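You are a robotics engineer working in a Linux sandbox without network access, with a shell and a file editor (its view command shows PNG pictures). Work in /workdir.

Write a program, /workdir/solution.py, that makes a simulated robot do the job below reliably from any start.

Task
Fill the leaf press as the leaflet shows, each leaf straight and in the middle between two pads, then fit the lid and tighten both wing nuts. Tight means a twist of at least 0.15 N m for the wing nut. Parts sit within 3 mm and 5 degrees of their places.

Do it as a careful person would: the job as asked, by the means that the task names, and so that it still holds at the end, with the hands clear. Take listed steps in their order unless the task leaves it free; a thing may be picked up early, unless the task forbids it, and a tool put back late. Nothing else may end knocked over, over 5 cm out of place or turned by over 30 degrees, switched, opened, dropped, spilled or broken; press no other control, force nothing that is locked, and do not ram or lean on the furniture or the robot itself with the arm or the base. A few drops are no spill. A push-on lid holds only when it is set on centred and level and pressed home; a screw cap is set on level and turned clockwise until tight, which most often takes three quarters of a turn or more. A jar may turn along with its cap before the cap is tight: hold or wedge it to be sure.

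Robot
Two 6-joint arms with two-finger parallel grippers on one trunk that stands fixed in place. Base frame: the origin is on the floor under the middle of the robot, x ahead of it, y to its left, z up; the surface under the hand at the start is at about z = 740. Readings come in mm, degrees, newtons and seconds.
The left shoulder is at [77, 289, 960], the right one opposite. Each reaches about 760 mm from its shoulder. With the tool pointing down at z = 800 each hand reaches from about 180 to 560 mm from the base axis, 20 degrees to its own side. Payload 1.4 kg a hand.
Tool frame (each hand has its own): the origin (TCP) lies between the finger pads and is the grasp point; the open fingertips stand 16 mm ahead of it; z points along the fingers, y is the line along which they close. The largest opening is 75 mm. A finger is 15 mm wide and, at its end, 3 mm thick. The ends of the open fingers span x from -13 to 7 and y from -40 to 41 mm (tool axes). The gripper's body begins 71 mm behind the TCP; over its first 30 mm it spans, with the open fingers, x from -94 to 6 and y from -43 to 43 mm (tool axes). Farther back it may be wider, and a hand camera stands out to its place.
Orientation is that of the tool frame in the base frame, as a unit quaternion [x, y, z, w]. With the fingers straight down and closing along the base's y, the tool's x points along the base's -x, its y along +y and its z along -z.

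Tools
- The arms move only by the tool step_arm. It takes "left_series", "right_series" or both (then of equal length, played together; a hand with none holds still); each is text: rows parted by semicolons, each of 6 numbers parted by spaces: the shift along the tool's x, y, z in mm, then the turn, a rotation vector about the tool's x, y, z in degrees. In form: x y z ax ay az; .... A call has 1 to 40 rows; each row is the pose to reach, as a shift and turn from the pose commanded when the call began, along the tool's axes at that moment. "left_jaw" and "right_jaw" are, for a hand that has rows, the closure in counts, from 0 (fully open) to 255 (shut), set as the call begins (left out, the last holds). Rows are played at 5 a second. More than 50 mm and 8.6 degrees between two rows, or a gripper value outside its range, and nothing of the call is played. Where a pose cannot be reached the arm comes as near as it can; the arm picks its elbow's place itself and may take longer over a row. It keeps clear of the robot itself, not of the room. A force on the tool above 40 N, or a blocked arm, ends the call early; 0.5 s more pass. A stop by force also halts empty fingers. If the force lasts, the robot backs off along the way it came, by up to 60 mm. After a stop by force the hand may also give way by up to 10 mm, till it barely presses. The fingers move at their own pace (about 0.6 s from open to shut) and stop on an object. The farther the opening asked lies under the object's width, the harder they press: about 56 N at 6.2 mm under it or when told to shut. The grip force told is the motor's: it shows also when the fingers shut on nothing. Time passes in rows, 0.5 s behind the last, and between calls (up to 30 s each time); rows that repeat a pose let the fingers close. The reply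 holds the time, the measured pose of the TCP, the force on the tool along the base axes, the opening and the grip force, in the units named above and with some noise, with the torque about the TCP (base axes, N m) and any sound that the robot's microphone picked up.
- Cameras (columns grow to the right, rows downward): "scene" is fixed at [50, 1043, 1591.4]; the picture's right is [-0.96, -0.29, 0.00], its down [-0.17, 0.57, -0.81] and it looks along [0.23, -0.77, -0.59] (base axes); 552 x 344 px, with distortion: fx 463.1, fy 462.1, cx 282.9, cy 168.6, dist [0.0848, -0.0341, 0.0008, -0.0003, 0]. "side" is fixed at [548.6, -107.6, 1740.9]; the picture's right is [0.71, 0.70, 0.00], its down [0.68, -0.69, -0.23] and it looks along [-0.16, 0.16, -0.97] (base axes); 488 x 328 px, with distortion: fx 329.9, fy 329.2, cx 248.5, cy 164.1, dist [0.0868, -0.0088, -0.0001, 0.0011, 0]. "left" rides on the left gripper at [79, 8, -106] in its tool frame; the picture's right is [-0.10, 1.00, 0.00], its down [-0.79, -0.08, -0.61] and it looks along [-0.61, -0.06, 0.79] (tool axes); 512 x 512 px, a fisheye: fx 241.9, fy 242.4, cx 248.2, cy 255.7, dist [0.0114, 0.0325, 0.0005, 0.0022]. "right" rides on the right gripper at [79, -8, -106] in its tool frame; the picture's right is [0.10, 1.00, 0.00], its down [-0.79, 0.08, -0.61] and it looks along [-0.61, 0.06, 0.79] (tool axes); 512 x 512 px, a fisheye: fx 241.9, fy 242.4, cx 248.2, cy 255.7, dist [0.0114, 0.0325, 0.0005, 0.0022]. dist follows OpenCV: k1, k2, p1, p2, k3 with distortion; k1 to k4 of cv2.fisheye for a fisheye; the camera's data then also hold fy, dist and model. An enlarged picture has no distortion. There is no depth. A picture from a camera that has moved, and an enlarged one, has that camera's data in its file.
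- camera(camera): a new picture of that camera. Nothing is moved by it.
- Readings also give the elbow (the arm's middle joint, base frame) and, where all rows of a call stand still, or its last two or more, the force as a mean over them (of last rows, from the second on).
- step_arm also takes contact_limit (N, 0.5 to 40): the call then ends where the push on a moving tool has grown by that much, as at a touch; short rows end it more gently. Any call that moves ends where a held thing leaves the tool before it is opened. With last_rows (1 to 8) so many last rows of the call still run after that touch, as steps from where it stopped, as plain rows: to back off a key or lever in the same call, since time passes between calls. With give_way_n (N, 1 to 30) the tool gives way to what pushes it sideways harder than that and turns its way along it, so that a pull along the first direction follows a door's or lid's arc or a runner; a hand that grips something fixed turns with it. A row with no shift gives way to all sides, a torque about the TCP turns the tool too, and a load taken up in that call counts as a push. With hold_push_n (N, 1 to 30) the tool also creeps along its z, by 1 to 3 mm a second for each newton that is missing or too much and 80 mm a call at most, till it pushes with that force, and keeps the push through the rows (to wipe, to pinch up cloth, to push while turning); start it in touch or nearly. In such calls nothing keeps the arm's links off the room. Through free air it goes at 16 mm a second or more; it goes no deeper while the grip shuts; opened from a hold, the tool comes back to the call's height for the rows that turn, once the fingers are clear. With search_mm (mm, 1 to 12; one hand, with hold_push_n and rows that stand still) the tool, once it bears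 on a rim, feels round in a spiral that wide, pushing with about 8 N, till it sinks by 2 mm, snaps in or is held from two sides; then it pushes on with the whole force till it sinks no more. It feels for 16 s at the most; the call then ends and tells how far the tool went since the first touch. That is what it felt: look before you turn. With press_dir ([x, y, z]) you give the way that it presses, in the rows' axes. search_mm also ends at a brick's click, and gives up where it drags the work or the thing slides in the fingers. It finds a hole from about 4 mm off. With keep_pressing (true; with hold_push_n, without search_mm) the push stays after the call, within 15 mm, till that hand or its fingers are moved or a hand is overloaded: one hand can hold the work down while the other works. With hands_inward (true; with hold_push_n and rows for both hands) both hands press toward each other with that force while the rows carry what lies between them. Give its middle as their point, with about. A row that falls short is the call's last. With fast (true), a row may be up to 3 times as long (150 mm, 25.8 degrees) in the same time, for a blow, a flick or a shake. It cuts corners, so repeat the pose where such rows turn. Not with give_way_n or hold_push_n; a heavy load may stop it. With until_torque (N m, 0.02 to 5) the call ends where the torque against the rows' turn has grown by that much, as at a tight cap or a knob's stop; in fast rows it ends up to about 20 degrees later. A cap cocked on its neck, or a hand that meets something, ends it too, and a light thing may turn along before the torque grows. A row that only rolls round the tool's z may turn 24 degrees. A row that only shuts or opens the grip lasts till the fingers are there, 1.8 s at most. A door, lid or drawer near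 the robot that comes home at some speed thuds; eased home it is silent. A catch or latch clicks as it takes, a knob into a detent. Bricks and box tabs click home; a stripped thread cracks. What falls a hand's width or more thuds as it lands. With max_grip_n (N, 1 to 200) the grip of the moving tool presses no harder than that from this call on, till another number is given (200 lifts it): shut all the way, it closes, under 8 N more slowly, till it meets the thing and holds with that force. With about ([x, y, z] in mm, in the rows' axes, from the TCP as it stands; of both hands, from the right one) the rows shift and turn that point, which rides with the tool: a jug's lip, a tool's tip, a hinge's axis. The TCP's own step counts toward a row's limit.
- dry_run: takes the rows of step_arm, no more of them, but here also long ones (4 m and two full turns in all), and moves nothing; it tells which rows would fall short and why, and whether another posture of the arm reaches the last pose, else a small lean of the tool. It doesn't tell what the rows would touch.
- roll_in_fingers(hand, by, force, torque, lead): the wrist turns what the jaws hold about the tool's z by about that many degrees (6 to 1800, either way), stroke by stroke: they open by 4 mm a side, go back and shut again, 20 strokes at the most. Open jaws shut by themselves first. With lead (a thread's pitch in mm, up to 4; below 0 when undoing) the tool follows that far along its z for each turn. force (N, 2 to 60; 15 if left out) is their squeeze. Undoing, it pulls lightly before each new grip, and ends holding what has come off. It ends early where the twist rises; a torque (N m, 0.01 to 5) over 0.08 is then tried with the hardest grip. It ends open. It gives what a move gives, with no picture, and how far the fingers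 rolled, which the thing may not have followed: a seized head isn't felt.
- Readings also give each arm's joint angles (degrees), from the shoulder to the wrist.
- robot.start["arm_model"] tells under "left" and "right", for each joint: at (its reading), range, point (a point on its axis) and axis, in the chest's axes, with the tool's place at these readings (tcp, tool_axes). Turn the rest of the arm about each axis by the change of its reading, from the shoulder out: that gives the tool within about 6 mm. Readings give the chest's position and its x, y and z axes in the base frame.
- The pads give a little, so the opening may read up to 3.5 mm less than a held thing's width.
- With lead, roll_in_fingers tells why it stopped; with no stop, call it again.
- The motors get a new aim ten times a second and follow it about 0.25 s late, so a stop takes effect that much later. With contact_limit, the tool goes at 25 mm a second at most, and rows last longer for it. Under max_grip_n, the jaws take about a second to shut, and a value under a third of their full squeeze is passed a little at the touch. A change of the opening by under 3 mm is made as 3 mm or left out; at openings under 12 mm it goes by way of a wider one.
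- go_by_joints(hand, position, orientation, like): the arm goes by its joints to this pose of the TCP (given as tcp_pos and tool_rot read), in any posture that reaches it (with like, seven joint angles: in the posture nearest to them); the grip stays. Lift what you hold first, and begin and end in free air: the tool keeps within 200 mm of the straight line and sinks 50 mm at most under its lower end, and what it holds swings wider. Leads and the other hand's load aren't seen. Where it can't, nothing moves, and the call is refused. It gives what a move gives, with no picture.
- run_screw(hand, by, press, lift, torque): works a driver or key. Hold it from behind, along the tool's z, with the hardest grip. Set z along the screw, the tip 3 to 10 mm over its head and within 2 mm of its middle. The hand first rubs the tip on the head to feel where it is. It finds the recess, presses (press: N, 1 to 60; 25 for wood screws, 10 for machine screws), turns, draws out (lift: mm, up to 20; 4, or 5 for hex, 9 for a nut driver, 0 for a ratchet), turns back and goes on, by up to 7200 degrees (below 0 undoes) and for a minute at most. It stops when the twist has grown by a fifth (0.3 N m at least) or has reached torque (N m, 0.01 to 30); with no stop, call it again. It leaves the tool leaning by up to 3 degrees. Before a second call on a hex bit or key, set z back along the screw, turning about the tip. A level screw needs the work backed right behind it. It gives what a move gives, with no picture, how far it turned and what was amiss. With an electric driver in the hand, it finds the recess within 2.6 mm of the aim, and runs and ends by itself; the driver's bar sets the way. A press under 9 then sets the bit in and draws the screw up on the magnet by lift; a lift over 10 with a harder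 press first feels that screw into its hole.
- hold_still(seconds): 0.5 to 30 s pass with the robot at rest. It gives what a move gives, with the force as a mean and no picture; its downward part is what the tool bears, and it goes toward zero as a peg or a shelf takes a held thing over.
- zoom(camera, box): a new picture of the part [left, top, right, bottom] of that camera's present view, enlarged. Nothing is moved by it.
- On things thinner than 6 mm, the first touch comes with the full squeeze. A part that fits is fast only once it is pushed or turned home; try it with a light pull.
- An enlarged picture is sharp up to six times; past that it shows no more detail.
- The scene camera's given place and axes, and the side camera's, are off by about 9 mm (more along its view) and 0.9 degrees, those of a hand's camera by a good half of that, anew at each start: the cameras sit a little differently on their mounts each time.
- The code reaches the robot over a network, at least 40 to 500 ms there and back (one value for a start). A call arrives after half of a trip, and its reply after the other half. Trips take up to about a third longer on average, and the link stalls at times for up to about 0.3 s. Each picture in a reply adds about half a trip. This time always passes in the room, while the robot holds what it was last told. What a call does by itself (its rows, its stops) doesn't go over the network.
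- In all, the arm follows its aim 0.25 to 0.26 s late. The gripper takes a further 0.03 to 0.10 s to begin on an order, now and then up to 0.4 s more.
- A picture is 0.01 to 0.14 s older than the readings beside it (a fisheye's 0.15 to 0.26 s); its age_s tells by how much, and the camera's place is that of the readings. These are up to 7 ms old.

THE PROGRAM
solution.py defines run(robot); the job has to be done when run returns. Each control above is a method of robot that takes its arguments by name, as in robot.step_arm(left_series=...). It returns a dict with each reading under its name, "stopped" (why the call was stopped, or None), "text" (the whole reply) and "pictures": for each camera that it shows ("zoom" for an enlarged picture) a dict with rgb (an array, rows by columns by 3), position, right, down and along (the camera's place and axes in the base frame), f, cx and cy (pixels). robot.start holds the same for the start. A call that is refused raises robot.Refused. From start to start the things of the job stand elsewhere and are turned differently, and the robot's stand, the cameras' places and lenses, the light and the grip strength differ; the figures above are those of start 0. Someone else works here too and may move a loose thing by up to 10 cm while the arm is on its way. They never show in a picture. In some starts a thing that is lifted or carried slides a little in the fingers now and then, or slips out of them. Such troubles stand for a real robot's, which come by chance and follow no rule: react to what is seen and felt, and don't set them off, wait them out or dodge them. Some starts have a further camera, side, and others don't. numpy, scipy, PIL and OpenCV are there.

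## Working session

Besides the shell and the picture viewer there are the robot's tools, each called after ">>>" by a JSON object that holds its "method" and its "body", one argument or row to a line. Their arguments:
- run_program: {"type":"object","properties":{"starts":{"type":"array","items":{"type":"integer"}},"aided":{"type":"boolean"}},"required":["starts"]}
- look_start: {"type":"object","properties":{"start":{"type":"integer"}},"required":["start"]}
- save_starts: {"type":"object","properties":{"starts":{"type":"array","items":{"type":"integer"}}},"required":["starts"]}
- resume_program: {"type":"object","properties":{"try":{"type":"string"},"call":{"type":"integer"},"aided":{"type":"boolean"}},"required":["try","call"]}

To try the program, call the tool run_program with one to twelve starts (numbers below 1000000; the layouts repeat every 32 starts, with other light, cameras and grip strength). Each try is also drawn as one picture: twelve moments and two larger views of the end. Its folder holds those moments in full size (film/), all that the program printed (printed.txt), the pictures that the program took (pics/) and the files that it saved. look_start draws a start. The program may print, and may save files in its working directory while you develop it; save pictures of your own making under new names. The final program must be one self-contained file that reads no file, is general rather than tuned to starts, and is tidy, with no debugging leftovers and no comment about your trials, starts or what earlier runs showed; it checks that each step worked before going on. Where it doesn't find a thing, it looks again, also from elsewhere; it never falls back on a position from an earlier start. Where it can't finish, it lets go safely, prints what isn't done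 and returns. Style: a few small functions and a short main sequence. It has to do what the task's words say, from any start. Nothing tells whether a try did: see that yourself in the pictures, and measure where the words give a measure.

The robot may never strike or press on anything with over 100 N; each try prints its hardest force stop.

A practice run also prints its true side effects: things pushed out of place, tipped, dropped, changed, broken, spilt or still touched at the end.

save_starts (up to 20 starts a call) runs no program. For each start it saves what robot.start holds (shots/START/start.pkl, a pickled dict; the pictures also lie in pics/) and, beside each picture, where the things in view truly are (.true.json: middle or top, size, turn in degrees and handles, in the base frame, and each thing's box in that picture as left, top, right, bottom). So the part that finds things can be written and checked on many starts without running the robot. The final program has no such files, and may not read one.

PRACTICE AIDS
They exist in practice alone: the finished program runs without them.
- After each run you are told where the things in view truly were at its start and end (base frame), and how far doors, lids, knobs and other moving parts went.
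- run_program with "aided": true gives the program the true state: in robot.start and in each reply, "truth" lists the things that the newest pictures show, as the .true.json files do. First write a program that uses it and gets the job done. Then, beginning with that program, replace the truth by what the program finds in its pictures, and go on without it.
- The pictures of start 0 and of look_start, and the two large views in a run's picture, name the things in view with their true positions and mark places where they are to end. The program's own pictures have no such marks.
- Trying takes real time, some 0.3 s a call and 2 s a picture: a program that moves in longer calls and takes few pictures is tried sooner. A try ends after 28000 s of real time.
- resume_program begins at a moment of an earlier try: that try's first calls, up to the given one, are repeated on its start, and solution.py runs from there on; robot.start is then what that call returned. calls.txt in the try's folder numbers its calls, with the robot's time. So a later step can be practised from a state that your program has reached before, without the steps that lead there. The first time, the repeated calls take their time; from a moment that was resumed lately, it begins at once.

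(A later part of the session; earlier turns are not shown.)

```bash
cd /workdir; wc -l src/*.py solution.py; cat dev/mk.sh; cat dev/m_nuts.py; cat src/g_nuts.py; cat src/z_main.py
```

```text
   103 src/a_geometry.py
   148 src/b_shapes.py
   341 src/c_vision.py
   385 src/d_arm.py
   195 src/e_cell.py
   325 src/f_layers.py
   377 src/g_nuts.py
    27 src/z_main.py
  1998 solution.py
  3899 total
#!/bin/bash
cd /workdir; cat src/[a-y]_*.py "$@" > solution.py; python3 -m py_compile solution.py && rm -rf __pycache__

def run(robot):
    cell = Cell(robot)
    for arm in cell.arms:
        cell.align_camera(arm)
    cell.find_press()
    cell.calibrate(4)
    cell.survey()
    persist(place_press, cell)
    cell.calibrate(3)
    try:
        ends = [persist(add_nut, cell, drop, tries=2) for drop in (8.0, 7.0)]
        arm = cell.nearest_arm(carry(cell.press,[ends[1],0,0])); place = carry(cell.press, [ends[1], 0, FULL])
        cell.use(arm).travel(tips_at(*place + 32 * UP, arm.bearing(place)), AROUND_WINGS, height=CRUISE + 20)
        nut = sight_upright_nut(arm, place)
        for _ in range(2):
            nut = stroke(arm, nut)
        print(arm.reply['text'])
        arm.rise(40)
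    except Trouble as t:
        print('Not done', t)


# ---------------------------------------------------------------- where the press stands

HUB_GRIP = 2.5
"""How far above a nut's underside the fingertips hold its hub."""
NUT_IN_HAND = (3, 1, 4, 1, 4, 3)
AROUND_WINGS = 54.0
PITCH, TIGHT = 1.0, 0.2


def own_end(press, arm):
    """Where along the press the bolt on this arm's side stands."""
    return np.sign(press[1, 0]) * arm.sign * BOLT_X


def can_turn(arm, press, end):
    """Whether this arm can give a nut on that bolt more than half a turn."""
    tip = carry(press, [end, 0, BOLT_TOP])
    return arm.reaches(*[tips_at(*tip + 24 * UP, arm.bearing(tip) + yaw) for yaw in (100, 45, 0, -45, -90)])


def steadying_hand(press, arm, heights):
    """How this arm can hold its own end of the lid, leaning away from the other end, or None."""
    end = press @ turn(z=90 + 90 * np.sign(press[1, 0]) * arm.sign)
    for tilt in (55, 51, 47):
        hand = end @ tips_at(-BOLT_X + 3, 0, FULL - BOARD + 2.5, 0, tilt)
        if clears(hand, heights) and arm.reaches(hand, shift(z=40) @ hand):
            return hand
    return None


def suits(cell, press):
    """Whether both arms reach the press, and each can turn the nut on its side while the other holds the lid."""
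    full = cell.layers == LAYERS
    heights = cell.chart.heights() if full else np.full(AREA.shape[:2], TABLE)
    if abs(press[1, 0]) < 0.6 or not (full or all(arm.distance(press[:3, 3]) < 490 for arm in cell.arms)):
        return False
    return all(can_turn(arm, press, own_end(press, arm)) and steadying_hand(press, arm, heights) is not None
               for arm in cell.arms)


def press_places(cell):
    """Bare places for the press, the best first. It is best across the table and between the arms."""
    places = cell.chart.places(HALF_LENGTH, HALF_WIDTH, range(0, 180, 10))
    ends = BOLT_X * np.c_[np.cos(np.radians(places[:, 2])), np.sin(np.radians(places[:, 2]))]
    bolts, middles = ([norm(places[:, :2] + share * arm.sign * ends - arm.pivots[0, :2], axis=1) for arm in cell.arms]
                      for share in (1, 0))
    common = 0.05 * norm(places[:, :2] - cell.press[:2, 3], axis=1) - 3 * np.minimum(places[:, 3], 30)
    common += np.maximum(np.max(middles, axis=0) - 440, 0) + np.maximum(270 - places[:, 0], 0)
    across = np.maximum(abs(np.array(bolts) - 350) - 70, 0).sum(0) + np.maximum(abs(places[:, 2] - 90) - 15, 0)
    best = [level(x, y, TABLE + FEET, yaw) for x, y, yaw, _ in places[np.argsort(common + across)[:40]]]
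    best = [T for T in best if suits(cell, T)][:8]
    if cell.layers != LAYERS:
        best += [level(x, y, TABLE + FEET, yaw) for x, y, yaw, _ in places[np.argsort(common)[:8]]]
    return best


def place_press(cell):
    """Moves the press, if need be, to where both arms can work on it."""
    if suits(cell, cell.press):
        return
    cell.survey()
    cell.check_press(cell.nearest_arm(cell.press[:3, 3]))
    plan = plan_move(cell, BASE, cell.press, [T @ turn(z=flip) for T in press_places(cell) for flip in (0, 180)])
    if plan is None:
        raise Trouble("there is no room for the press within reach of both hands")
    arm, grasp, goal = plan
    held = pick(cell, arm, BASE, cell.press, grasp)
    if held is None:
        raise Trouble("the press has been moved")
    set_down(arm, shift(z=0.5) @ goal @ inv(held), OPEN)
    cell.press = goal
    cell.check_press(arm)
    if apart(cell.press, goal) > 10:
        raise Trouble("the press is not where it was put")


# ---------------------------------------------------------------- loose nuts

def sight_nut(arm, place, margin=25):
    """Looks closely at a nut that may be at this place on the table. Returns its pose or None."""
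    found = fit_nut(arm.look_closely(place + box(20, 20, 0, 20), margin), place)
    return found.pose if found.score > 0.75 else None


def middle_of(nut):
    """The place on the table under a nut."""
    return np.r_[carry(nut, [0, 0, 10])[:2], TABLE]


def locate_nut(cell, hint):
    if hint is not None:
        arm = cell.use(cell.nearest_arm(hint))
        arm.face(hint, 110)
        nut = sight_nut(arm, hint, margin=35)
        if nut is not None:
            return nut
    for side in (0, 1):
        for arm, view in cell.lookouts(side):
            for place in spot_nuts(view, cell.press):
                nut = sight_nut(arm, place)
                if nut is not None:
                    return nut
    raise Trouble("no loose wing nut is to be seen")


def is_upright(nut):
    return tilt_of(nut) < 20


def nut_hand(nut, heading, tilt):
    """The hand that takes a loose nut, with the lowest corner of its fingertips beside the nut's middle."""
    x, y, _ = carry(nut, [0, 0, 13])
    z = lowest(nut, NUT.points) + (HUB_GRIP if is_upright(nut) else 0.6)
    ahead = 5.75 * np.cos(np.radians(tilt)) * np.clip(tilt / 30, -1, 1)
    return level(x, y, z, heading) @ tips_at(ahead, 0, 0, 0, tilt)


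def can_take(arm, hand, heights):
    return clears(hand, heights) and arm.can_grasp(hand)


def hub_grasp(nut, arms, heights):
    """One of these arms and the heading with which it can take a standing nut from straight above, or None."""
    for arm, flip in product(arms, (0, 180)) if is_upright(nut) else ():
        if can_take(arm, nut_hand(nut, yaw_of(nut) + flip, 0), heights):
            return arm, yaw_of(nut) + flip
    return None


def uprighting_grasps(nut):
    """Heading and tilt of a hand that holds a lying nut by its wing tips, and the tilt that stands it up."""
    top = np.degrees(np.arctan2(nut[1, 2], nut[0, 2]))
    return [] if is_upright(nut) else [(top + 180, 47, -40), (top + 180, 47, -37), (top, -30, 56), (top, -30, 53)]


def plain_grasps(nut):
    """The same for a hand that only carries a nut."""
    return [(yaw_of(nut) + skew + quarter, tilt, tilt)
            for skew in (0, -22, 22, 45) for tilt in (0, 20, 35, 47) for quarter in (0, 180, 90, 270)]


def plan_restaging(cell, nut, turners):
    """An arm, a grasp and a place for the nut from which it is nearer to being taken by its hub."""
    heights = cell.chart.heights(cell.press)
    places = cell.chart.places(15, 15, [0], cell.press)
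    reach = np.min([abs(norm(places[:, :2] - arm.pivots[0, :2], axis=1) - 380) for arm in turners], axis=0)
    cost = np.maximum(reach, 50) + 0.15 * norm(places[:, :2] - nut[:2, 3], axis=1) - 3 * np.minimum(places[:, 3], 30)
    places = places[np.argsort(cost)][:400, :2]
    places = places[np.sort(np.unique(places // 40, axis=0, return_index=True)[1])]
    for (heading, tilt, put_tilt), arm in product(uprighting_grasps(nut) + plain_grasps(nut), cell.arms):
        hand = nut_hand(nut, heading, tilt)
        if not can_take(arm, hand, heights):
            continue
        for place, yaw in product(places, (0, -40, 40, -75, 75, -100, 100)):
            put = hand_at(*place, TABLE, arm.bearing(place) + yaw, put_tilt)
            put = shift(z=TABLE - 1.5 - lowest(put @ inv(hand) @ nut, NUT.points)) @ put
            then = put @ inv(hand) @ nut
            if tilt != put_tilt:
                then = level(*then[:2, 3], TABLE, yaw_of(then))
            if can_take(arm, put, heights) and is_handy(cell, then, turners, heights):
                return arm, (heading, tilt), put
    raise Trouble("a wing nut lies where it cannot be taken")


def is_handy(cell, nut, turners, heights):
    if is_upright(nut):
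        return hub_grasp(nut, turners, heights) is not None
    return any(can_take(arm, nut_hand(nut, heading, tilt), heights)
               for (heading, tilt, _), arm in product(uprighting_grasps(nut)[:1], cell.arms))


def grip_nut(cell, arm, nut, heading, tilt, width):
    """Takes a nut that was seen at this pose. Returns its pose in the hand, or None if it has been moved."""
    cell.use(arm).travel(arm.over(nut_hand(nut, heading, tilt), 40), width)
    seen = sight_nut(arm, middle_of(nut))
    if seen is None or is_upright(seen) != is_upright(nut):
        return None
    turned = wrap(yaw_of(seen) - yaw_of(nut), 180 if is_upright(nut) else 360)
    if norm(middle_of(seen) - middle_of(nut)) > 18 or abs(turned) > 10:
        return None
    arm.settle(nut_hand(seen, heading + turned, tilt), within=0.8, tries=3)
    held = inv(arm.pose) @ seen
    arm.take(30, carry(held, NUT.points))
    arm.rise(30)
    if arm.width < 4:
        raise Trouble("the wing nut is not between the fingers")
    return held


def fetch_nut(cell, turners):
    """Takes a nut upright by its hub with one of these arms. Returns that arm and the nut's pose in its hand."""
    hint = None
    for _ in range(9):
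        nut = locate_nut(cell, hint)
        direct, hint = hub_grasp(nut, turners, cell.chart.heights(cell.press)), middle_of(nut)
        if direct is not None:
            arm, heading = direct
            held = grip_nut(cell, arm, nut, heading, 0, width=32)
            if held is not None:
                return arm, arm.measure_load(NUT, held, spread=NUT_IN_HAND)
        else:
            arm, (heading, tilt), put = plan_restaging(cell, nut, turners)
            held = grip_nut(cell, arm, nut, heading, tilt, AROUND_WINGS)
            if held is not None:
                arm.travel(arm.over(put, 12))
                arm.settle(put, tries=1)
                arm.release(arm.width + 16)
                arm.rise(40)
                hint = middle_of(put @ held)
    raise Trouble("no wing nut can be taken by its hub")


# ---------------------------------------------------------------- nuts on the bolts

def turn_about(arm, point, degrees, sink=0.0, step=7.0, **options):
    """Turns the hand about the upright line through a point. Returns why it stopped, or None."""
    start, q, postures = arm.pose, arm.q, []
    for share in np.linspace(0, 1, int(abs(degrees) / step) + 2)[1:]:
        q = arm.solve(shift(*point) @ level(0, 0, -sink * share, degrees * share) @ shift(*-point) @ start, q, 0.3)
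        if q is None:
            raise Trouble(f"the {arm.side} hand cannot turn the nut")
        postures.append(q)
    arm.aim = arm.q
    return arm.play(postures + postures[-1:], **options)


def sight_upright_nut(arm, place):
    """The pose of a nut that should be on its bolt near this place."""
    found = fit_nut(arm.look_closely(place + box(20, 20, 0, 20), margin=16), place)
    if found.score < 0.7 or tilt_of(found.pose) > 7 or norm(found.pose[:2, 3] - place[:2]) > 20:
        raise Trouble("a wing nut is not on its bolt")
    return flattened(found.pose, 6 * UP)


def check_nut(cell, arm, end):
    """Measures the press and the nut on one of its bolts. Returns the nut's pose."""
    if cell.sight_press(arm) is None:
        cell.check_press(arm)
    place = carry(cell.press, [end, 0, FULL + 2])
    nut = sight_upright_nut(arm, place)
    if norm(nut[:2, 3] - place[:2]) > 7:
        raise Trouble("a wing nut stands beside its bolt")
    return nut


def start_nut(cell, arm, held, end):
    """Sets the nut in the hand on a bolt, gives it a first half turn and lets go."""
    def hand(height):
        tip = carry(cell.press, [end, 0, BOLT_TOP + height])
        return level(*tip, arm.bearing(tip) + 92 + yaw_of(DOWN @ held)) @ inv(held)

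    for attempt in range(4):
        before = cell.press
        cell.use(arm).travel(hand(24) @ shift(-20), height=CRUISE + 20)
        arm.settle(hand(16) @ shift(-20), tries=1)
        if cell.sight_press(arm) is None:
            cell.find_press()
        elif apart(cell.press, before) < 10:
            break
        if attempt == 3 or not can_turn(arm, cell.press, end):
            raise Trouble("the press has been moved")
    held = arm.measure_load(NUT, held, spread=NUT_IN_HAND)
    arm.slide(hand(10))
    arm.settle(hand(3), within=0.6)
    arm.slide(hand(-4), step=1.5)
    turn_about(arm, hand(0)[:3, 3], -184, sink=1.5)
    arm.release(AROUND_WINGS)
    arm.rise(32)


def spin(arm, nut, turns):
    """Runs a nut down its bolt by leading one wing round and round with the shut fingertips."""
    lookout = arm.pose
    axis = level(*nut[:3, 3], yaw_of(lookout @ DOWN))
    angles = np.radians(yaw_of(nut) - yaw_of(axis) + 90 - np.arange(0, 360 * turns + 90, 26))
    hands = [axis @ tips_at(16 * np.cos(a), 14 * np.sin(a), 12 - PITCH * (angles[0] - a) / (2 * np.pi)) for a in angles]
    arm.slide(shift(z=16) @ hands[0], step=3, width=0)
    postures = arm.line(arm.q, hands[0], step=4) or [None]
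    for hand in hands[1:]:
        postures.append(arm.solve(hand, postures[-1], room=0.3))
    if any(q is None for q in postures):
        raise Trouble(f"the {arm.side} hand cannot spin the nut")
    arm.play(postures)
    arm.rise(25)
    arm.slide(lookout, step=8, width=AROUND_WINGS)


def add_nut(cell, drop):
    """Fetches a nut, starts it on a bare bolt and runs it down by so much. Returns the end that it is on."""
    place_press(cell)
    ways = [(arm, end) for end in ENDS for arm in cell.arms if end not in cell.nuts and can_turn(arm, cell.press, end)]
    arm, held = fetch_nut(cell, [arm for arm, _ in ways])
    end = max((end for turner, end in ways if turner is arm), key=lambda end: end * own_end(cell.press, arm))
    start_nut(cell, arm, held, end)
    cell.nuts.append(end)
    try:
        nut = check_nut(cell, arm, end)
        goal = nut[2, 3] - drop
        for _ in range(3):
            if nut[2, 3] > goal + 1.2:
                spin(arm, nut, min(nut[2, 3] - goal, drop) / PITCH)
                nut = check_nut(cell, arm, end)
    except Trouble:
        cell.nuts.remove(end)
        raise
    return end


def steady(cell, arm):
    """Holds the press by this arm's end of the lid."""
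    for _ in range(3):
        hand = steadying_hand(cell.press, arm, cell.chart.heights())
        if hand is None:
            break
        grasp = inv(cell.press) @ hand
        cell.use(arm).travel(shift(z=40) @ hand, OPEN, height=CRUISE + 35)
        found = cell.fit_stack(arm)[1]
        if found.score < 0.5 or apart(found.pose, cell.press) > 20:
            cell.check_press(arm)
            continue
        arm.settle(flattened(found.pose, grasp[:3, 3]) @ grasp, within=1.0, tries=2)
        arm.grip(35)
        if abs(arm.width - 55) < 4:
            cell.steadying = arm
            cell.parked.discard(cell.other(arm))
            return
        arm.release()
        arm.rise(40)
    raise Trouble("the press cannot be held")


def stroke_start(arm, nut):
    """The hand that takes a nut on its bolt with as much clockwise travel as it can, and that travel."""
    bearing = arm.bearing(nut[:3, 3])
    start = min(wrap(yaw_of(nut) - bearing - 28, 180) + 28, 104)
    return tips_at(*nut[:3, 3] + (HUB_GRIP + 0.8) * UP, bearing + start), start + 94


def stroke(arm, nut):
    """Grips the nut's hub and turns it by up to half a turn. Returns about where it then is, or None if it is tight."""
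    bearing = arm.bearing(nut[:3, 3])
    swing = wrap(yaw_of(stroke_start(arm, nut)[0] @ DOWN) - bearing) - wrap(yaw_of(arm.pose @ DOWN) - bearing)
    turn_about(arm, nut[:3, 3], swing, step=14, fast=True)
    nut = sight_upright_nut(arm, nut[:3, 3])
    hand, travel = stroke_start(arm, nut)
    arm.settle(hand, within=1.5, tries=2)
    arm.grip(45)
    if abs(arm.width - 2 * HUB_RADIUS) > 4:
        raise Trouble("the fingers are not on the wing nut's hub")
    held, stops = inv(arm.pose) @ nut, 0
    while travel > 15 and stops < 2:
        before = yaw_of(arm.pose)
        stopped = turn_about(arm, nut[:3, 3], -travel, PITCH * travel / 360, step=5.5, until_torque=TIGHT)
        turned = (before - yaw_of(arm.pose) + 30) % 360 - 30
        if stopped and "torque" not in stopped:
            raise Trouble(f"the {arm.side} hand was stopped as it turned a nut: {stopped}")
        travel, stops = travel - turned if stopped else 0, (stops if turned < 20 else 0) + bool(stopped)
    nut = flattened(arm.pose @ held)
    arm.release(AROUND_WINGS)
    return None if stops == 2 else nut


def tighten(cell, end):
    """Turns the nut at one end until it is tight, while the other hand holds the press."""
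    place_press(cell)
    arm = next(arm for arm in cell.arms if own_end(cell.press, arm) == end)
    steady(cell, cell.other(arm))
    place = carry(cell.press, [end, 0, FULL])
    arm.travel(tips_at(*place + 32 * UP, arm.bearing(place)), AROUND_WINGS, height=CRUISE + 20)
    nut = sight_upright_nut(arm, place)
    for _ in range(26):
        nut = stroke(arm, nut)
        if nut is None:
            return arm.rise(40)
    raise Trouble("a wing nut does not get tight")


def fill_and_close(cell):
    for arm in cell.arms:
        cell.align_camera(arm)
    cell.find_press()
    cell.calibrate(4)
    cell.survey()
    persist(place_press, cell)
    cell.calibrate(6)
    persist(free_the_leaves, cell)
    for kind in LAYERS:
        persist(add_layer, cell, kind)
    ends = [persist(add_nut, cell, drop) for drop in (8.0, 7.0)]
    for end in reversed(ends):
        persist(tighten, cell, end)


def run(robot):
    cell = Cell(robot)
    try:
        fill_and_close(cell)
    except Trouble as trouble:
        print(f"Not done, because {trouble}.")
        empty_hands(cell)
    for arm in cell.arms:
        cell.park(arm)
```

```bash
cd /workdir; cat src/d_arm.py; cat dev/trace.py
```

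```text
# ---------------------------------------------------------------- arms

JOINTS = [0, 1, 3, 4, 5, 6]
OPEN = 75.0
DOWN = np.diag([-1.0, 1.0, -1.0, 1.0])
CRUISE = TABLE + 105
PLAY = 0.15
"""Half the backlash of the first joint."""
ERROR_SPREAD = np.r_[1.5, 2, 2, 3, 3, 4, np.tile([1.5, 1, 1, 1, 1, 0.3], 2), 1, 1, 1, 0.05, 1, 1, 1, 0.6, 0.6, 0.3]
"""How large an arm's errors may be: each joint's offset, slope and bend, three sags, backlash, the hand's pose."""
MARGINS = np.array([3.0, 3.0, 14.0, 3.0, 3.0, 3.0])
GIVE = np.array([0.14, 0.33, 0.29, 0.23, 0.2, 0.16])
"""How far each joint trails its command through friction."""


def pointing(yaw=0.0, tilt=0.0, lean=0.0):
    """A hand that points down, tilted about its closing line and leaning across it."""
    return turn(z=yaw) @ turn(x=lean) @ turn(y=-tilt) @ DOWN


def hand_at(x, y, z, yaw=0.0, tilt=0.0):
    return shift(x, y, z) @ pointing(yaw, tilt)


def tips_at(x, y, z, yaw=0.0, tilt=0.0):
    """A hand whose fingertips are over x, y and reach down to z."""
    return hand_at(x, y, z + 5.75 * abs(np.sin(np.radians(tilt))), yaw, tilt) @ shift(z=-TIP)


class Arm:
    """One arm. All poses that go in and out are true ones, as far as its calibration knows."""

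    def __init__(self, robot, side):
        self.robot, self.side, self.sign = robot, side, 1 if side == "left" else -1
        start, model = robot.start, robot.start["arm_model"][side]
        chest = frame(start["chest position"], start["chest axes"])
        self.rest = np.array(model["at"])[JOINTS]
        self.limits = np.array(model["range"])[JOINTS].T
        self.pivots = carry(chest, np.array(model["point"])[JOINTS])
        axes = np.array(model["axis"])[JOINTS] @ chest[:3, :3].T
        self.axes = axes / norm(axes, axis=1)[:, None]
        self.rest_pose = chest @ frame(model["tcp"], model["tool_axes"])
        self.errors = np.zeros(len(ERROR_SPREAD))
        self.holding, self.source, self.slack, self.q = [], None, 0.0, self.rest
        self.note(start)
        self.aim, self.way = self.q, np.zeros(6)
        self.lens = start["pictures"][side]
        camera = frame(self.lens["position"], [self.lens[key] for key in ("right", "down", "along")])
        self.mount = inv(self.chain(self.q)[0]) @ camera

    # ------------------------------------------------------------ kinematics

    def chain(self, q):
        """The tool's nominal pose at these joint angles, and the joints' pivots and axes."""
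        T, pivots, axes = np.eye(4), [], []
        for pivot, axis, angle in zip(self.pivots, self.axes, q - self.rest):
            pivots.append(T[:3, :3] @ pivot + T[:3, 3])
            axes.append(T[:3, :3] @ axis)
            step = turn(*(axis * angle))
            step[:3, 3] = pivot - step[:3, :3] @ pivot
            T = T @ step
        return T @ self.rest_pose, np.array(pivots), np.array(axes)

    def error_terms(self, q, slack):
        """How much each entry of the error vector adds to each joint angle."""
        T, pivots, axes = self.chain(q)
        lever = (np.cross(carry(T, PALM.mean(0)) - pivots, -UP) * axes).sum(1) / 300
        away = np.radians(q - [30, 45, 75, 55, 90, 0])
        sag, play = np.diag(lever)[:, 1:4], np.eye(6)[:, :1] * slack / PLAY
        return np.c_[np.eye(6), np.diag(np.sin(away)), np.diag(1 - np.cos(away)), sag, play]

    def joint_errors(self, q, slack):
        return self.error_terms(q, slack) @ self.errors[:-6] + np.eye(6)[0] * slack

    def true_pose(self, q, slack=0.0):
        return self.chain(q + self.joint_errors(q, slack))[0] @ from_six(self.errors[-6:])

    def nominal_joints(self, T, q, limits=(-360, 360)):
        """Joint angles near q that bring the nominal tool to T, and how far it then misses."""
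        last = np.inf
        for _ in range(25):
            now, pivots, axes = self.chain(q)
            miss = np.r_[T[:3, 3] - now[:3, 3], 3 * now[:3, :3] @ to_six(inv(now) @ T)[3:]]
            if norm(miss) < 0.02 or abs(last - norm(miss)) < 0.05:
                break
            last = norm(miss)
            slope = np.c_[np.radians(np.cross(axes, now[:3, 3] - pivots)), 3 * axes].T
            step = np.linalg.solve(slope.T @ slope + 0.01 * np.eye(6), slope.T @ miss)
            q = np.clip(q + step * min(1, 40 / abs(step).max()), *limits)
        return q, norm(miss)

    def solve(self, T, near=None, room=1.0, slack=0.0):
        """The joint angles that truly reach T with some room to their limits, or None."""
        limits = self.limits + room * np.array([MARGINS, -MARGINS])
        T = T @ inv(from_six(self.errors[-6:]))
        q = self.first_guess(T) if near is None else near
        for _ in range(2):
            errors = self.joint_errors(q, slack)
            q, miss = self.nominal_joints(T, q + errors, limits + errors)
            q = q - errors
            if miss > 0.5:
                return None
        return q

    def first_guess(self, T):
        """A posture that faces T and has the wrist rolled about right."""
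        facing = carry(self.rest_pose, PALM.mean(0))
        swing = wrap(self.bearing(carry(T, PALM.mean(0))) - self.bearing(facing))
        q = np.r_[self.rest[0] + swing * self.axes[0, 2], 45, 80, 45, 90, self.rest[5]]
        now, _, axes = self.chain(q)
        roll = wrap(np.degrees(np.arctan2(T[1, 1], T[0, 1]) - np.arctan2(now[1, 1], now[0, 1])))
        q[5] = wrap(q[5] + roll * np.sign(axes[5, 2]))
        return q

    def bearing(self, point):
        """The direction in which a point lies from the arm's foot."""
        return np.degrees(np.arctan2(*(point[:2] - self.pivots[0, :2])[::-1]))

    def distance(self, point):
        return norm(point[:2] - self.pivots[0, :2])

    # ------------------------------------------------------------ moving

    def note(self, reply, path=()):
        """Takes this arm's readings from a reply."""
        side = self.side
        reading = shift(*reply[side + "_tcp_pos"])
        reading[:3, :3] = Rotation.from_quat(reply[side + "_tool_rot"]).as_matrix()
        q = self.nominal_joints(reading, np.array(reply[side + "_joint angles"])[JOINTS])[0]
        for step in np.diff([self.q[0], *(posture[0] for posture in path if abs(posture[0] - q[0]) > 0.6), q[0]]):
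            self.slack = np.clip(self.slack - step, -PLAY, PLAY)
        self.q, self.reply = q, reply
        self.width = reply[side + "_gripper_width"]
        self.force = np.array(reply[side + "_ft_force"])
        self.moment = np.array(reply[side + "_moment"])

    @property
    def pose(self):
        return self.true_pose(self.q, self.slack)

    def rows(self, postures):
        """Rows for step_arm that lead each joint by as much as it trails."""
        origin, anchor, row, rows = inv(self.chain(self.aim + GIVE * self.way)[0]), self.aim, np.zeros(6), []
        for q in postures:
            moves = abs(q - anchor) > 0.06
            self.way, anchor = np.where(moves, np.sign(q - anchor), self.way), np.where(moves, q, anchor)
            before, row = row, to_six(origin @ self.chain(q + GIVE * self.way)[0])
            if norm(row[3:] - before[3:]) > 180:
                row[3:] *= 1 - 360 / norm(row[3:])
            rows.append(" ".join(f"{x:.2f}" for x in row))
        self.aim = postures[-1]
        return ";".join(rows)

    def play(self, postures, width=None, **options):
        """Runs through these joint postures, five a second. Returns why it stopped, or None."""
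        if width is not None and not self.holding:
            options[self.side + "_jaw"] = int(round(255 * (1 - np.clip(width / OPEN, 0, 1))))
        for first in range(0, len(postures), 40):
            path = postures[first:first + 40]
            try:
                self.note(self.robot.step_arm(**{self.side + "_series": self.rows(path)}, **options), path)
            except self.robot.Refused as refusal:
                self.aim = self.q
                raise Trouble(f"a move was refused: {refusal}") from refusal
            off = to_six(inv(self.chain(self.aim)[0]) @ self.chain(self.q)[0])
            if self.reply["stopped"] or norm(off[:3]) > 25 or norm(off[3:]) > 10:
                self.aim = self.q
                return self.reply["stopped"] or "the arm fell short"
        return None

    def swing(self, start, goal, step=35.0):
        """Postures from one to another, evenly spaced in the joints."""
        probes = [self.chain(start + (goal - start) * share)[0] for share in np.linspace(0, 1, 9)]
        moves = np.array([to_six(inv(a) @ b) for a, b in zip(probes, probes[1:])])
        count = int(8 * max(norm(moves[:, :3], axis=1).max() / step, norm(moves[:, 3:], axis=1).max() / 7.3)) + 1
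        return [start + (goal - start) * (i + 1) / count for i in range(count)]

    def line(self, start, T, step=12.0):
        """Postures along a straight line to T, or None where some of it is out of reach."""
        q, begin = start, self.true_pose(start, self.slack)
        move = to_six(inv(begin) @ T)
        count = int(max(norm(move[:3]) / step, norm(move[3:]) / 7)) + 1
        postures = []
        for i in range(count):
            q = self.solve(between(begin, T, (i + 1) / count), q, room=0.4, slack=self.slack)
            if q is None:
                return None
            postures.append(q)
        return postures

    def slide(self, T, step=12.0, width=None, **options):
        """Moves along a straight line from where the hand is. Returns why it stopped, or None."""
        self.aim = self.q
        postures = self.line(self.q, T, step)
        if postures is None:
            raise Trouble(f"the {self.side} hand cannot reach its aim")
        return self.play(postures + postures[-1:], width, **options)

    def settle(self, T, within=0.8, tries=5):
        """Comes down to T in free air, again and again from the same side, until the hand is there."""
        goal = self.solve(T, self.q, room=0.4, slack=-PLAY)
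        above = None if goal is None else self.solve(shift(z=5) @ T, goal, room=0.1, slack=-PLAY)
        if above is None:
            raise Trouble(f"the {self.side} hand cannot reach its aim")
        run_up = np.r_[-0.45, (np.sign(above - goal) * np.maximum(abs(above - goal), 0.45))[1:]]
        approach = [goal + run_up * share for share in (1, 0.7, 0.45, 0.27, 0.14, 0.05, 0, 0)]
        for attempt in range(tries):
            self.aim = self.q if attempt == 0 else (self.aim + self.q) / 2
            if self.play(self.swing(self.q, approach[0], step=12) + approach):
                raise Trouble(f"the {self.side} arm was stopped: {self.reply['stopped']}")
            self.slack = -PLAY
            if norm(to_six(inv(T) @ self.pose) * [1, 1, 0.6, 0.4, 0.4, 1]) < within:
                break

    def travel(self, T, width=None, height=CRUISE):
        """Goes to T by way of a height at which it clears everything on the table."""
        goal = self.solve(T)
        if goal is None:
            raise Trouble(f"the {self.side} hand cannot reach its aim")
        self.aim = self.q
        rise, drop = self.climb(self.pose, self.q, height), self.climb(T, goal, height)
        stopped = self.play(rise) if rise else None
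        across = self.swing(self.aim, (drop or [goal])[-1])
        stopped = stopped or self.play(across + drop[-2::-1] + [goal, goal], width)
        if stopped:
            raise Trouble(f"the {self.side} arm was stopped on its way: {stopped}")

    def climb(self, T, q, height, step=20.0, room=0.7):
        """Postures that lift the hand from T to a height; at the end of its reach it draws back as it rises."""
        postures = []
        inward = self.pivots[0, :2] - T[:2, 3]
        while T[2, 3] < height - 1:
            rise = min(step, height - T[2, 3])
            for back in (0, 0.25, 0.5, 1):
                raised = shift(*(back * rise * inward / norm(inward)), rise) @ T
                higher = self.solve(raised, q, room)
                if higher is not None:
                    break
            else:
                break
            T, q = raised, higher
            postures.append(q)
        return postures

    def rise(self, height):
        """Lifts the hand by so much, as straight as its reach allows."""
        self.aim = self.q
        postures = self.climb(self.pose, self.q, self.pose[2, 3] + height, step=8.0)
        if postures and self.play(postures):
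            raise Trouble(f"the {self.side} arm was stopped as it rose: {self.reply['stopped']}")

    def over(self, T, height):
        """The pose that the hand has when it has risen from T by so much."""
        q = self.solve(T)
        if q is None:
            raise Trouble(f"the {self.side} hand cannot reach its aim")
        return self.true_pose(([q] + self.climb(T, q, T[2, 3] + height, room=1.05))[-1])

    def reaches(self, *poses):
        q = None
        for T in poses:
            q = self.solve(T, q, room=1.25)
            if q is None:
                return False
        return True

    def can_grasp(self, T):
        """Whether the hand reaches T with a little to spare, as a closer look may show the thing farther out."""
        return self.reaches(T, shift(*level(0, 0, 0, self.bearing(T[:3, 3]))[:2, 0] * 7, 10) @ T)

    def grip(self, force):
        """Shuts the fingers and waits until they hold."""
        self.play([self.aim] * (8 if force > 8 else 14), 0, max_grip_n=force)

    def take(self, force, load):
        """Grips a thing, given as points in the tool frame, and notes where it came from."""
        self.grip(force)
        self.holding, self.source = [load], self.pose

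    def release(self, width=OPEN):
        self.holding, self.source = [], None
        self.play([self.aim] * 3, width)

    # ------------------------------------------------------------ the hand's camera

    def blockers(self):
        """What hides the table from a camera: the hand and what it holds."""
        pieces = [finger_solid(self.width, -1), finger_solid(self.width, 1), PALM, *self.holding]
        return [carry(self.pose, piece) for piece in pieces]

    def face(self, point, distance, yaw=0.0, tilt=0.0):
        """Points the open hand at a place from a distance, tilted more than asked where its reach needs that."""
        for share in (1, 0.5, 0):
            for more in range(0, 50 - int(tilt), 8):
                T = hand_at(*point, self.bearing(point) + yaw * share, tilt + more) @ shift(z=-distance)
                if self.reaches(T):
                    return self.travel(T, OPEN)
        raise Trouble(f"the {self.side} hand cannot get near enough to look")

    def look(self):
        picture = self.robot.camera(camera=self.side)["pictures"][self.side]
        return View(picture, self.pose @ self.mount, self.blockers())

    def look_closely(self, points, margin=10.0, blockers=()):
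        """An enlarged picture that shows these points."""
        wide = View(self.lens, self.pose @ self.mount)
        uv = wide.pixels(points)
        room = margin / wide.mm_per_pixel(points)[:, None]
        low, high = np.maximum((uv - room).min(0), 30), np.minimum((uv + room).max(0), wide.size - 30)
        middle, half = (low + high) / 2, np.maximum((high - low) / 2, 42)
        corners = np.clip(np.r_[middle - half, middle + half], 0, wide.size.min())
        picture = self.robot.zoom(camera=self.side, box=[int(x) for x in corners])["pictures"]["zoom"]
        return View(picture, self.pose @ self.mount, [*self.blockers(), *blockers])

    def find_fingers(self):
        """Where the fingers show up, against where they should."""
        shape = Shape("finger", loops=[finger_outline(self.width, sign) for sign in (-1, 1)])
        view = View(self.look_closely(carry(self.pose, shape.points), margin=14).lens, self.mount)
        guesses = [shift(x, y) for x in (0, -6, 6) for y in (0, -8, 8)]
        return best_fit(view, shape, guesses, [8, 8, 8, 0.3, 0.3, 0.3], enough=1)

    def measure_load(self, shape, guess, spread=(8, 3, 5, 4, 10, 4), view=None):
        """The pose of the held part in the hand, from a new picture unless one is given."""
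        T = self.pose @ guess
        view = view or self.look_closely(carry(T, shape.points), margin=14)
        view = View(view.lens, self.pose @ self.mount, self.blockers()[:3])
        guesses = [T @ shift(x) @ turn(y=pitch) for pitch in (0, -8, 8) for x in (0, -7, 7)]
        fits = best_fit(view, shape, [T], spread, reach=1.2), best_fit(view, shape, guesses, spread, reach=5)
        found = max(fits, key=lambda found: found.score + 0.4 * found.share("hole"))
        if found.score < 0.7:
            raise Trouble(f"the {self.side} hand does not hold the part as it should")
        held = inv(self.pose) @ found.pose
        self.holding = [carry(held, shape.points)]
        return held


class Calibration:
    """Works out both arms' errors from all sightings of parts that lie level at a known height."""

    NOISE = np.diag([0.3, 0.3, 0.5, 0.3, 0.25, 0.1]) ** 2

    def __init__(self, arms):
        self.arms, self.marks, self.sightings = arms, [], []

    def new_mark(self, pose):
        self.marks.append(pose)
        return len(self.marks) - 1

    def add(self, arm, mark, found):
        """Takes in one sighting of a mark and returns the level pose that it gives."""
        weight = np.linalg.cholesky(inv(4 * inv(found.firmness + 1e-3 * np.eye(6)) + self.NOISE)).T
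        seen = inv(arm.pose) @ found.pose
        self.sightings.append((arm, arm.q, arm.slack, mark, seen, weight))
        for _ in range(3):
            self.improve()
        off = to_six(inv(self.marks[mark]) @ arm.pose @ seen)
        free = [0, 1, 2, 5]
        x, y, z, yaw = np.linalg.lstsq(np.r_[weight[:, free], [[0, 0, 1, 0]]], np.r_[weight @ off, 0], rcond=None)[0]
        return self.marks[mark] @ level(x, y, z, yaw)

    def improve(self):
        """One step of robust least squares over the errors and the marks' places."""
        count = len(ERROR_SPREAD)
        stiffness = np.r_[np.tile(ERROR_SPREAD ** -2, 2), np.full(3 * len(self.marks), 1e-4)]
        normal = np.diag(stiffness)
        pull = -stiffness * np.r_[self.arms[0].errors, self.arms[1].errors, np.zeros(3 * len(self.marks))]
        for arm, q, slack, mark, seen, weight in self.sightings:
            hand, pivots, axes = arm.chain(q + arm.joint_errors(q, slack))
            part, back = hand @ from_six(arm.errors[-6:]) @ seen, self.marks[mark][:3, :3].T
            pivots, axes = np.r_[pivots, [hand[:3, 3]] * 3], np.r_[axes, hand[:3, :3].T]
            turns = np.r_[back @ np.radians(np.cross(axes, part[:3, 3] - pivots)).T, back @ axes.T]
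            shifts = np.r_[back @ hand[:3, :3], np.zeros((3, 3))]
            slope = np.zeros((6, len(pull)))
            first = self.arms.index(arm) * count
            slope[:, first:first + count] = np.c_[turns[:, :6] @ arm.error_terms(q, slack), shifts, turns[:, 6:]]
            slope[[0, 1, 5], 2 * count + 3 * mark + np.arange(3)] = -1
            slope, misfit = weight @ slope, weight @ to_six(inv(self.marks[mark]) @ part)
            trust = 1 / np.sqrt(1 + misfit @ misfit / 25)
            normal += trust * slope.T @ slope
            pull -= trust * slope.T @ misfit
        step = np.linalg.solve(normal, pull)
        for arm, change in zip(self.arms, step[:2 * count].reshape(2, -1)):
            arm.errors = arm.errors + change
        self.marks = [T @ level(x, y, 0, yaw) for T, (x, y, yaw) in zip(self.marks, step[2 * count:].reshape(-1, 3))]

import pickle,time,sys,re
np.set_printoptions(suppress=True,linewidth=190,precision=2)
NOW=[0.0,0]
def P(T): return 'None' if T is None else '(%.1f %.1f %.1f y%.1f t%.1f)'%(*T[:3,3],yaw_of(T),tilt_of(T))
def log(*a): print('[%.0f p%d]'%tuple(NOW),*a)
def after(owner,name,report):
    f=owner[name] if isinstance(owner,dict) else getattr(owner,name)
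    def g(*a,**k):
        try: r=f(*a,**k)
        except Trouble as e:
            if not getattr(e,'told',0): log('TROUBLE in',name,':',e); e.told=1
            raise
        s=report(r,*a,**k)
        if s: log(name,s)
        return r
    g.__name__=name
    owner.__setitem__(name,g) if isinstance(owner,dict) else setattr(owner,name,g)
LAST=[None,0,0]
def _bf(r,view,shape,guesses,spread,*a,**k):
    if not k.get('keep') and (LAST[0] is None or LAST[1]!=NOW[1] or LAST[2] is not shape or r.score>LAST[0].score): LAST[:]=r,NOW[1],shape
    with open('fits.pkl','ab') as f: pickle.dump(dict(n=NOW[1],lens={k:v for k,v in view.lens.items() if k!='rgb'},camera=view.camera,blind=np.packbits(view.blind),shape=vars(shape),guess=guesses[0],spread=spread,pose=r.pose,matched=r.matched,score=r.score),f)
after(globals(),'best_fit',_bf)
def _note(r,arm,reply,*a):
    NOW[0]=reply['t']
    if reply.get('stopped'): return arm.side+' STOP '+reply['stopped'][:150]
    x=[l[:200] for l in reply.get('text','').split('\n') if re.search('sound|heard|microphone|note|thud|click|crack',l)]
    if x: return str(x)
after(Arm,'note',_note)
def _pic(r,*a,**k): NOW[1]+=1
after(Arm,'look',_pic); after(Arm,'look_closely',_pic)
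def sc(): f=LAST[0]; return 's%.2f r%.2f post%.2f hole%.2f'%(f.score,f.roughness,f.share('post'),f.share('hole'))
after(Cell,'sight',lambda r,c,arm,kind,g,*a,**k:f'{arm.side} {kind.name} {P(g)} -> {P(r)} {sc()}')
BL=[None]
def _fb(r,view,top,h,ends):
    BL[0]=r; _bf(r,view,Shape("pad",posts=bolts(h,ends)),[r.pose],None,keep=1)
after(globals(),'fit_bolts',_fb)
def _sp(r,c,arm,*a,**k):
    b,BL[0]=BL[0],None
    return f'{arm.side} {"MISSED" if r is None else P(c.press)} top{P(LAST[0].pose)} s{LAST[0].score:.2f} '+('post%.2f'%LAST[0].share('post') if b is None else 'bolts %.2f tip%.2f off%s'%(b.score,b.share('tip'),to_six(inv(b.pose)@LAST[0].pose)[[0,1,2,5]].round(1)))
after(Cell,'sight_press',_sp)
after(Arm,'find_fingers',lambda r,arm:f'{arm.side} {to_six(r.pose)} {r.score:.2f}')
after(Arm,'measure_load',lambda r,arm,shape,g,*a,**k:f'{to_six(inv(g)@r)} w{arm.width} {sc()}')
G=globals()
after(G,'plan_move',lambda r,c,kind,pose,goals,*a,**k:f'{kind.name} {P(pose)} '+('NONE' if r is None else f'{r[0].side} at{r[1][0,3]:.0f} tilt{np.degrees(np.arctan2(r[1][0,2],-r[1][2,2])):.0f} -> {P(r[2])}'))
after(G,'pick',lambda r,c,arm,kind,*a:f'{kind.name} '+('MOVED' if r is None else f'w{arm.width}'))
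after(G,'rake',lambda r,c,kind,pose:f'{kind.name} {P(pose)} -> {P(r)}')
after(G,'misplaced',lambda r,c,arm,kind,flip:f'{kind.name} {"OK" if r is None else "BAD"} {to_six(inv(c.press@turn(z=flip)@shift(z=c.filling))@LAST[0].pose)} {sc()}')
for n in ('thread_on','add_nut','tighten','look_past_load','place_press','fetch','steady','start_nut','fetch_nut','empty_hands'): after(G,n,lambda r,*a,**k:None)
after(G,'sight_nut',lambda r,arm,p,*a,**k:f'{arm.side} {p[:2]} -> {P(r)}')
after(G,'sight_upright_nut',lambda r,arm,p:f'{arm.side} {P(r)} off {(r[:3,3]-p).round(1)} s{LAST[0].score:.2f}')
after(G,'check_nut',lambda r,c,arm,e:f'in press {carry(inv(c.press),r[:3,3]).round(1)}')
after(G,'spin',lambda r,arm,n,t:f'{arm.side} {t:.1f} turns')
after(Cell,'fit_stack',lambda r,c,arm,*a:f'{arm.side} {P(LAST[0].pose)} s{LAST[0].score:.2f}' if abs(arm.pose[2,2])<.7 else None)
after(G,'side_view_error',lambda r,*a:str(to_six(r)[[0,1,2,5]].round(1)))
after(G,'stroke',lambda r,arm,n:f'{arm.side} {"TIGHT" if r is None else P(r)}')
after(G,'lay_leaf',lambda r,c,arm,kind,held,flip:f'before release {to_six(inv(c.press@turn(z=flip)@shift(z=c.filling))@LAST[0].pose).round(1)}')
after(G,'grip_nut',lambda r,c,arm,nut,h,t,*a,**k:f'{arm.side} rel{wrap(h-yaw_of(nut)):.0f} tilt{t} '+('MOVED' if r is None else f'w{arm.width}'))
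after(G,'plan_restaging',lambda r,*a:f'{r[0].side} {r[1]} put {P(r[2])}')
after(G,'turn_about',lambda r,arm,p,deg,*a,**k:f'{arm.side} {deg:.0f} yaw{yaw_of(arm.pose@DOWN):.0f} F{arm.force} M{arm.moment} w{arm.width}' if deg<0 else None)

CALLS=[0]
def count_calls(robot):
    class R:
        start=robot.start; Refused=robot.Refused
        def __getattr__(s,n):
            f=getattr(robot,n)
            def g(*a,**k):
                r=f(*a,**k); CALLS[0]+=1; R.last=r
                if 'truth' in r and r['truth']: R.truth=r['truth']
                return r
            return g
    return R()
def freeze(cell):
    K=[BASE,LID,BLOTTER,RED,YELLOW,GREEN]
    d=dict(vars(cell)); arms=cell.arms
    st=dict(arms=[{k:v for k,v in vars(a).items() if k not in('robot','reply','lens')} for a in arms],marks=cell.calibration.marks,
        sightings=[(arms.index(s[0]),*s[1:]) for s in cell.calibration.sightings],bare=np.packbits(cell.chart.bare),steep=(cell.chart.steepness*100).astype(np.uint8),
        layers=[K.index(k) for k in cell.layers],parked=[arms.index(a) for a in cell.parked],steadying=None if cell.steadying is None else arms.index(cell.steadying),
        rest={k:v for k,v in d.items() if k not in('arms','left','right','calibration','chart','layers','parked','steadying')},now=list(NOW),calls=CALLS[0])
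    return st
def thaw(robot,st):
    K=[BASE,LID,BLOTTER,RED,YELLOW,GREEN]
    cell=Cell.__new__(Cell); arms=[]
    for d in st['arms']:
        a=Arm.__new__(Arm); vars(a).update(d); a.robot=robot; arms.append(a); a.lens=robot.camera(camera=a.side)['pictures'][a.side]; NOW[1]+=1
    cell.arms=cell.left,cell.right=tuple(arms); cell.calibration=Calibration(cell.arms); cell.calibration.marks=st['marks']
    cell.calibration.sightings=[(arms[s[0]],*s[1:]) for s in st['sightings']]; cell.chart=Chart()
    cell.chart.bare=np.unpackbits(st['bare'])[:cell.chart.bare.size].reshape(cell.chart.bare.shape)>0; cell.chart.steepness=st['steep']/100
    cell.layers=[K[i] for i in st['layers']]; cell.parked={arms[i] for i in st['parked']}; cell.steadying=None if st['steadying'] is None else arms[st['steadying']]
    vars(cell).update(st['rest']); CALLS[0]+=st['calls']; return cell
def show_truth(cell,names=('press','pad','leaf','lid','nut')):
    R=cell.left.robot
    if 'truth' not in R.start: return
    r=R.camera(camera='scene'); NOW[1]+=1
    for t in r['truth']:
        if norm(np.array(t['centre'][:2])-cell.press[:2,3])<90: print('    T',t['name'],t['centre'],t.get('size'),t.get('yaw'),t.get('tilt'))
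def _persist(r,step,cell,*a,**k):
    show_truth(cell)
    pickle.dump(freeze(cell),open('state_%d.pkl'%CALLS[0],'wb')); return f'== DONE {step.__name__} {getattr(a[0],"name","") if a else ""} call {CALLS[0]} cpu {time.process_time():.0f}'
after(G,'persist',_persist)
_init=Cell.__init__
Cell.__init__=lambda s,robot:_init(s,count_calls(robot))
```

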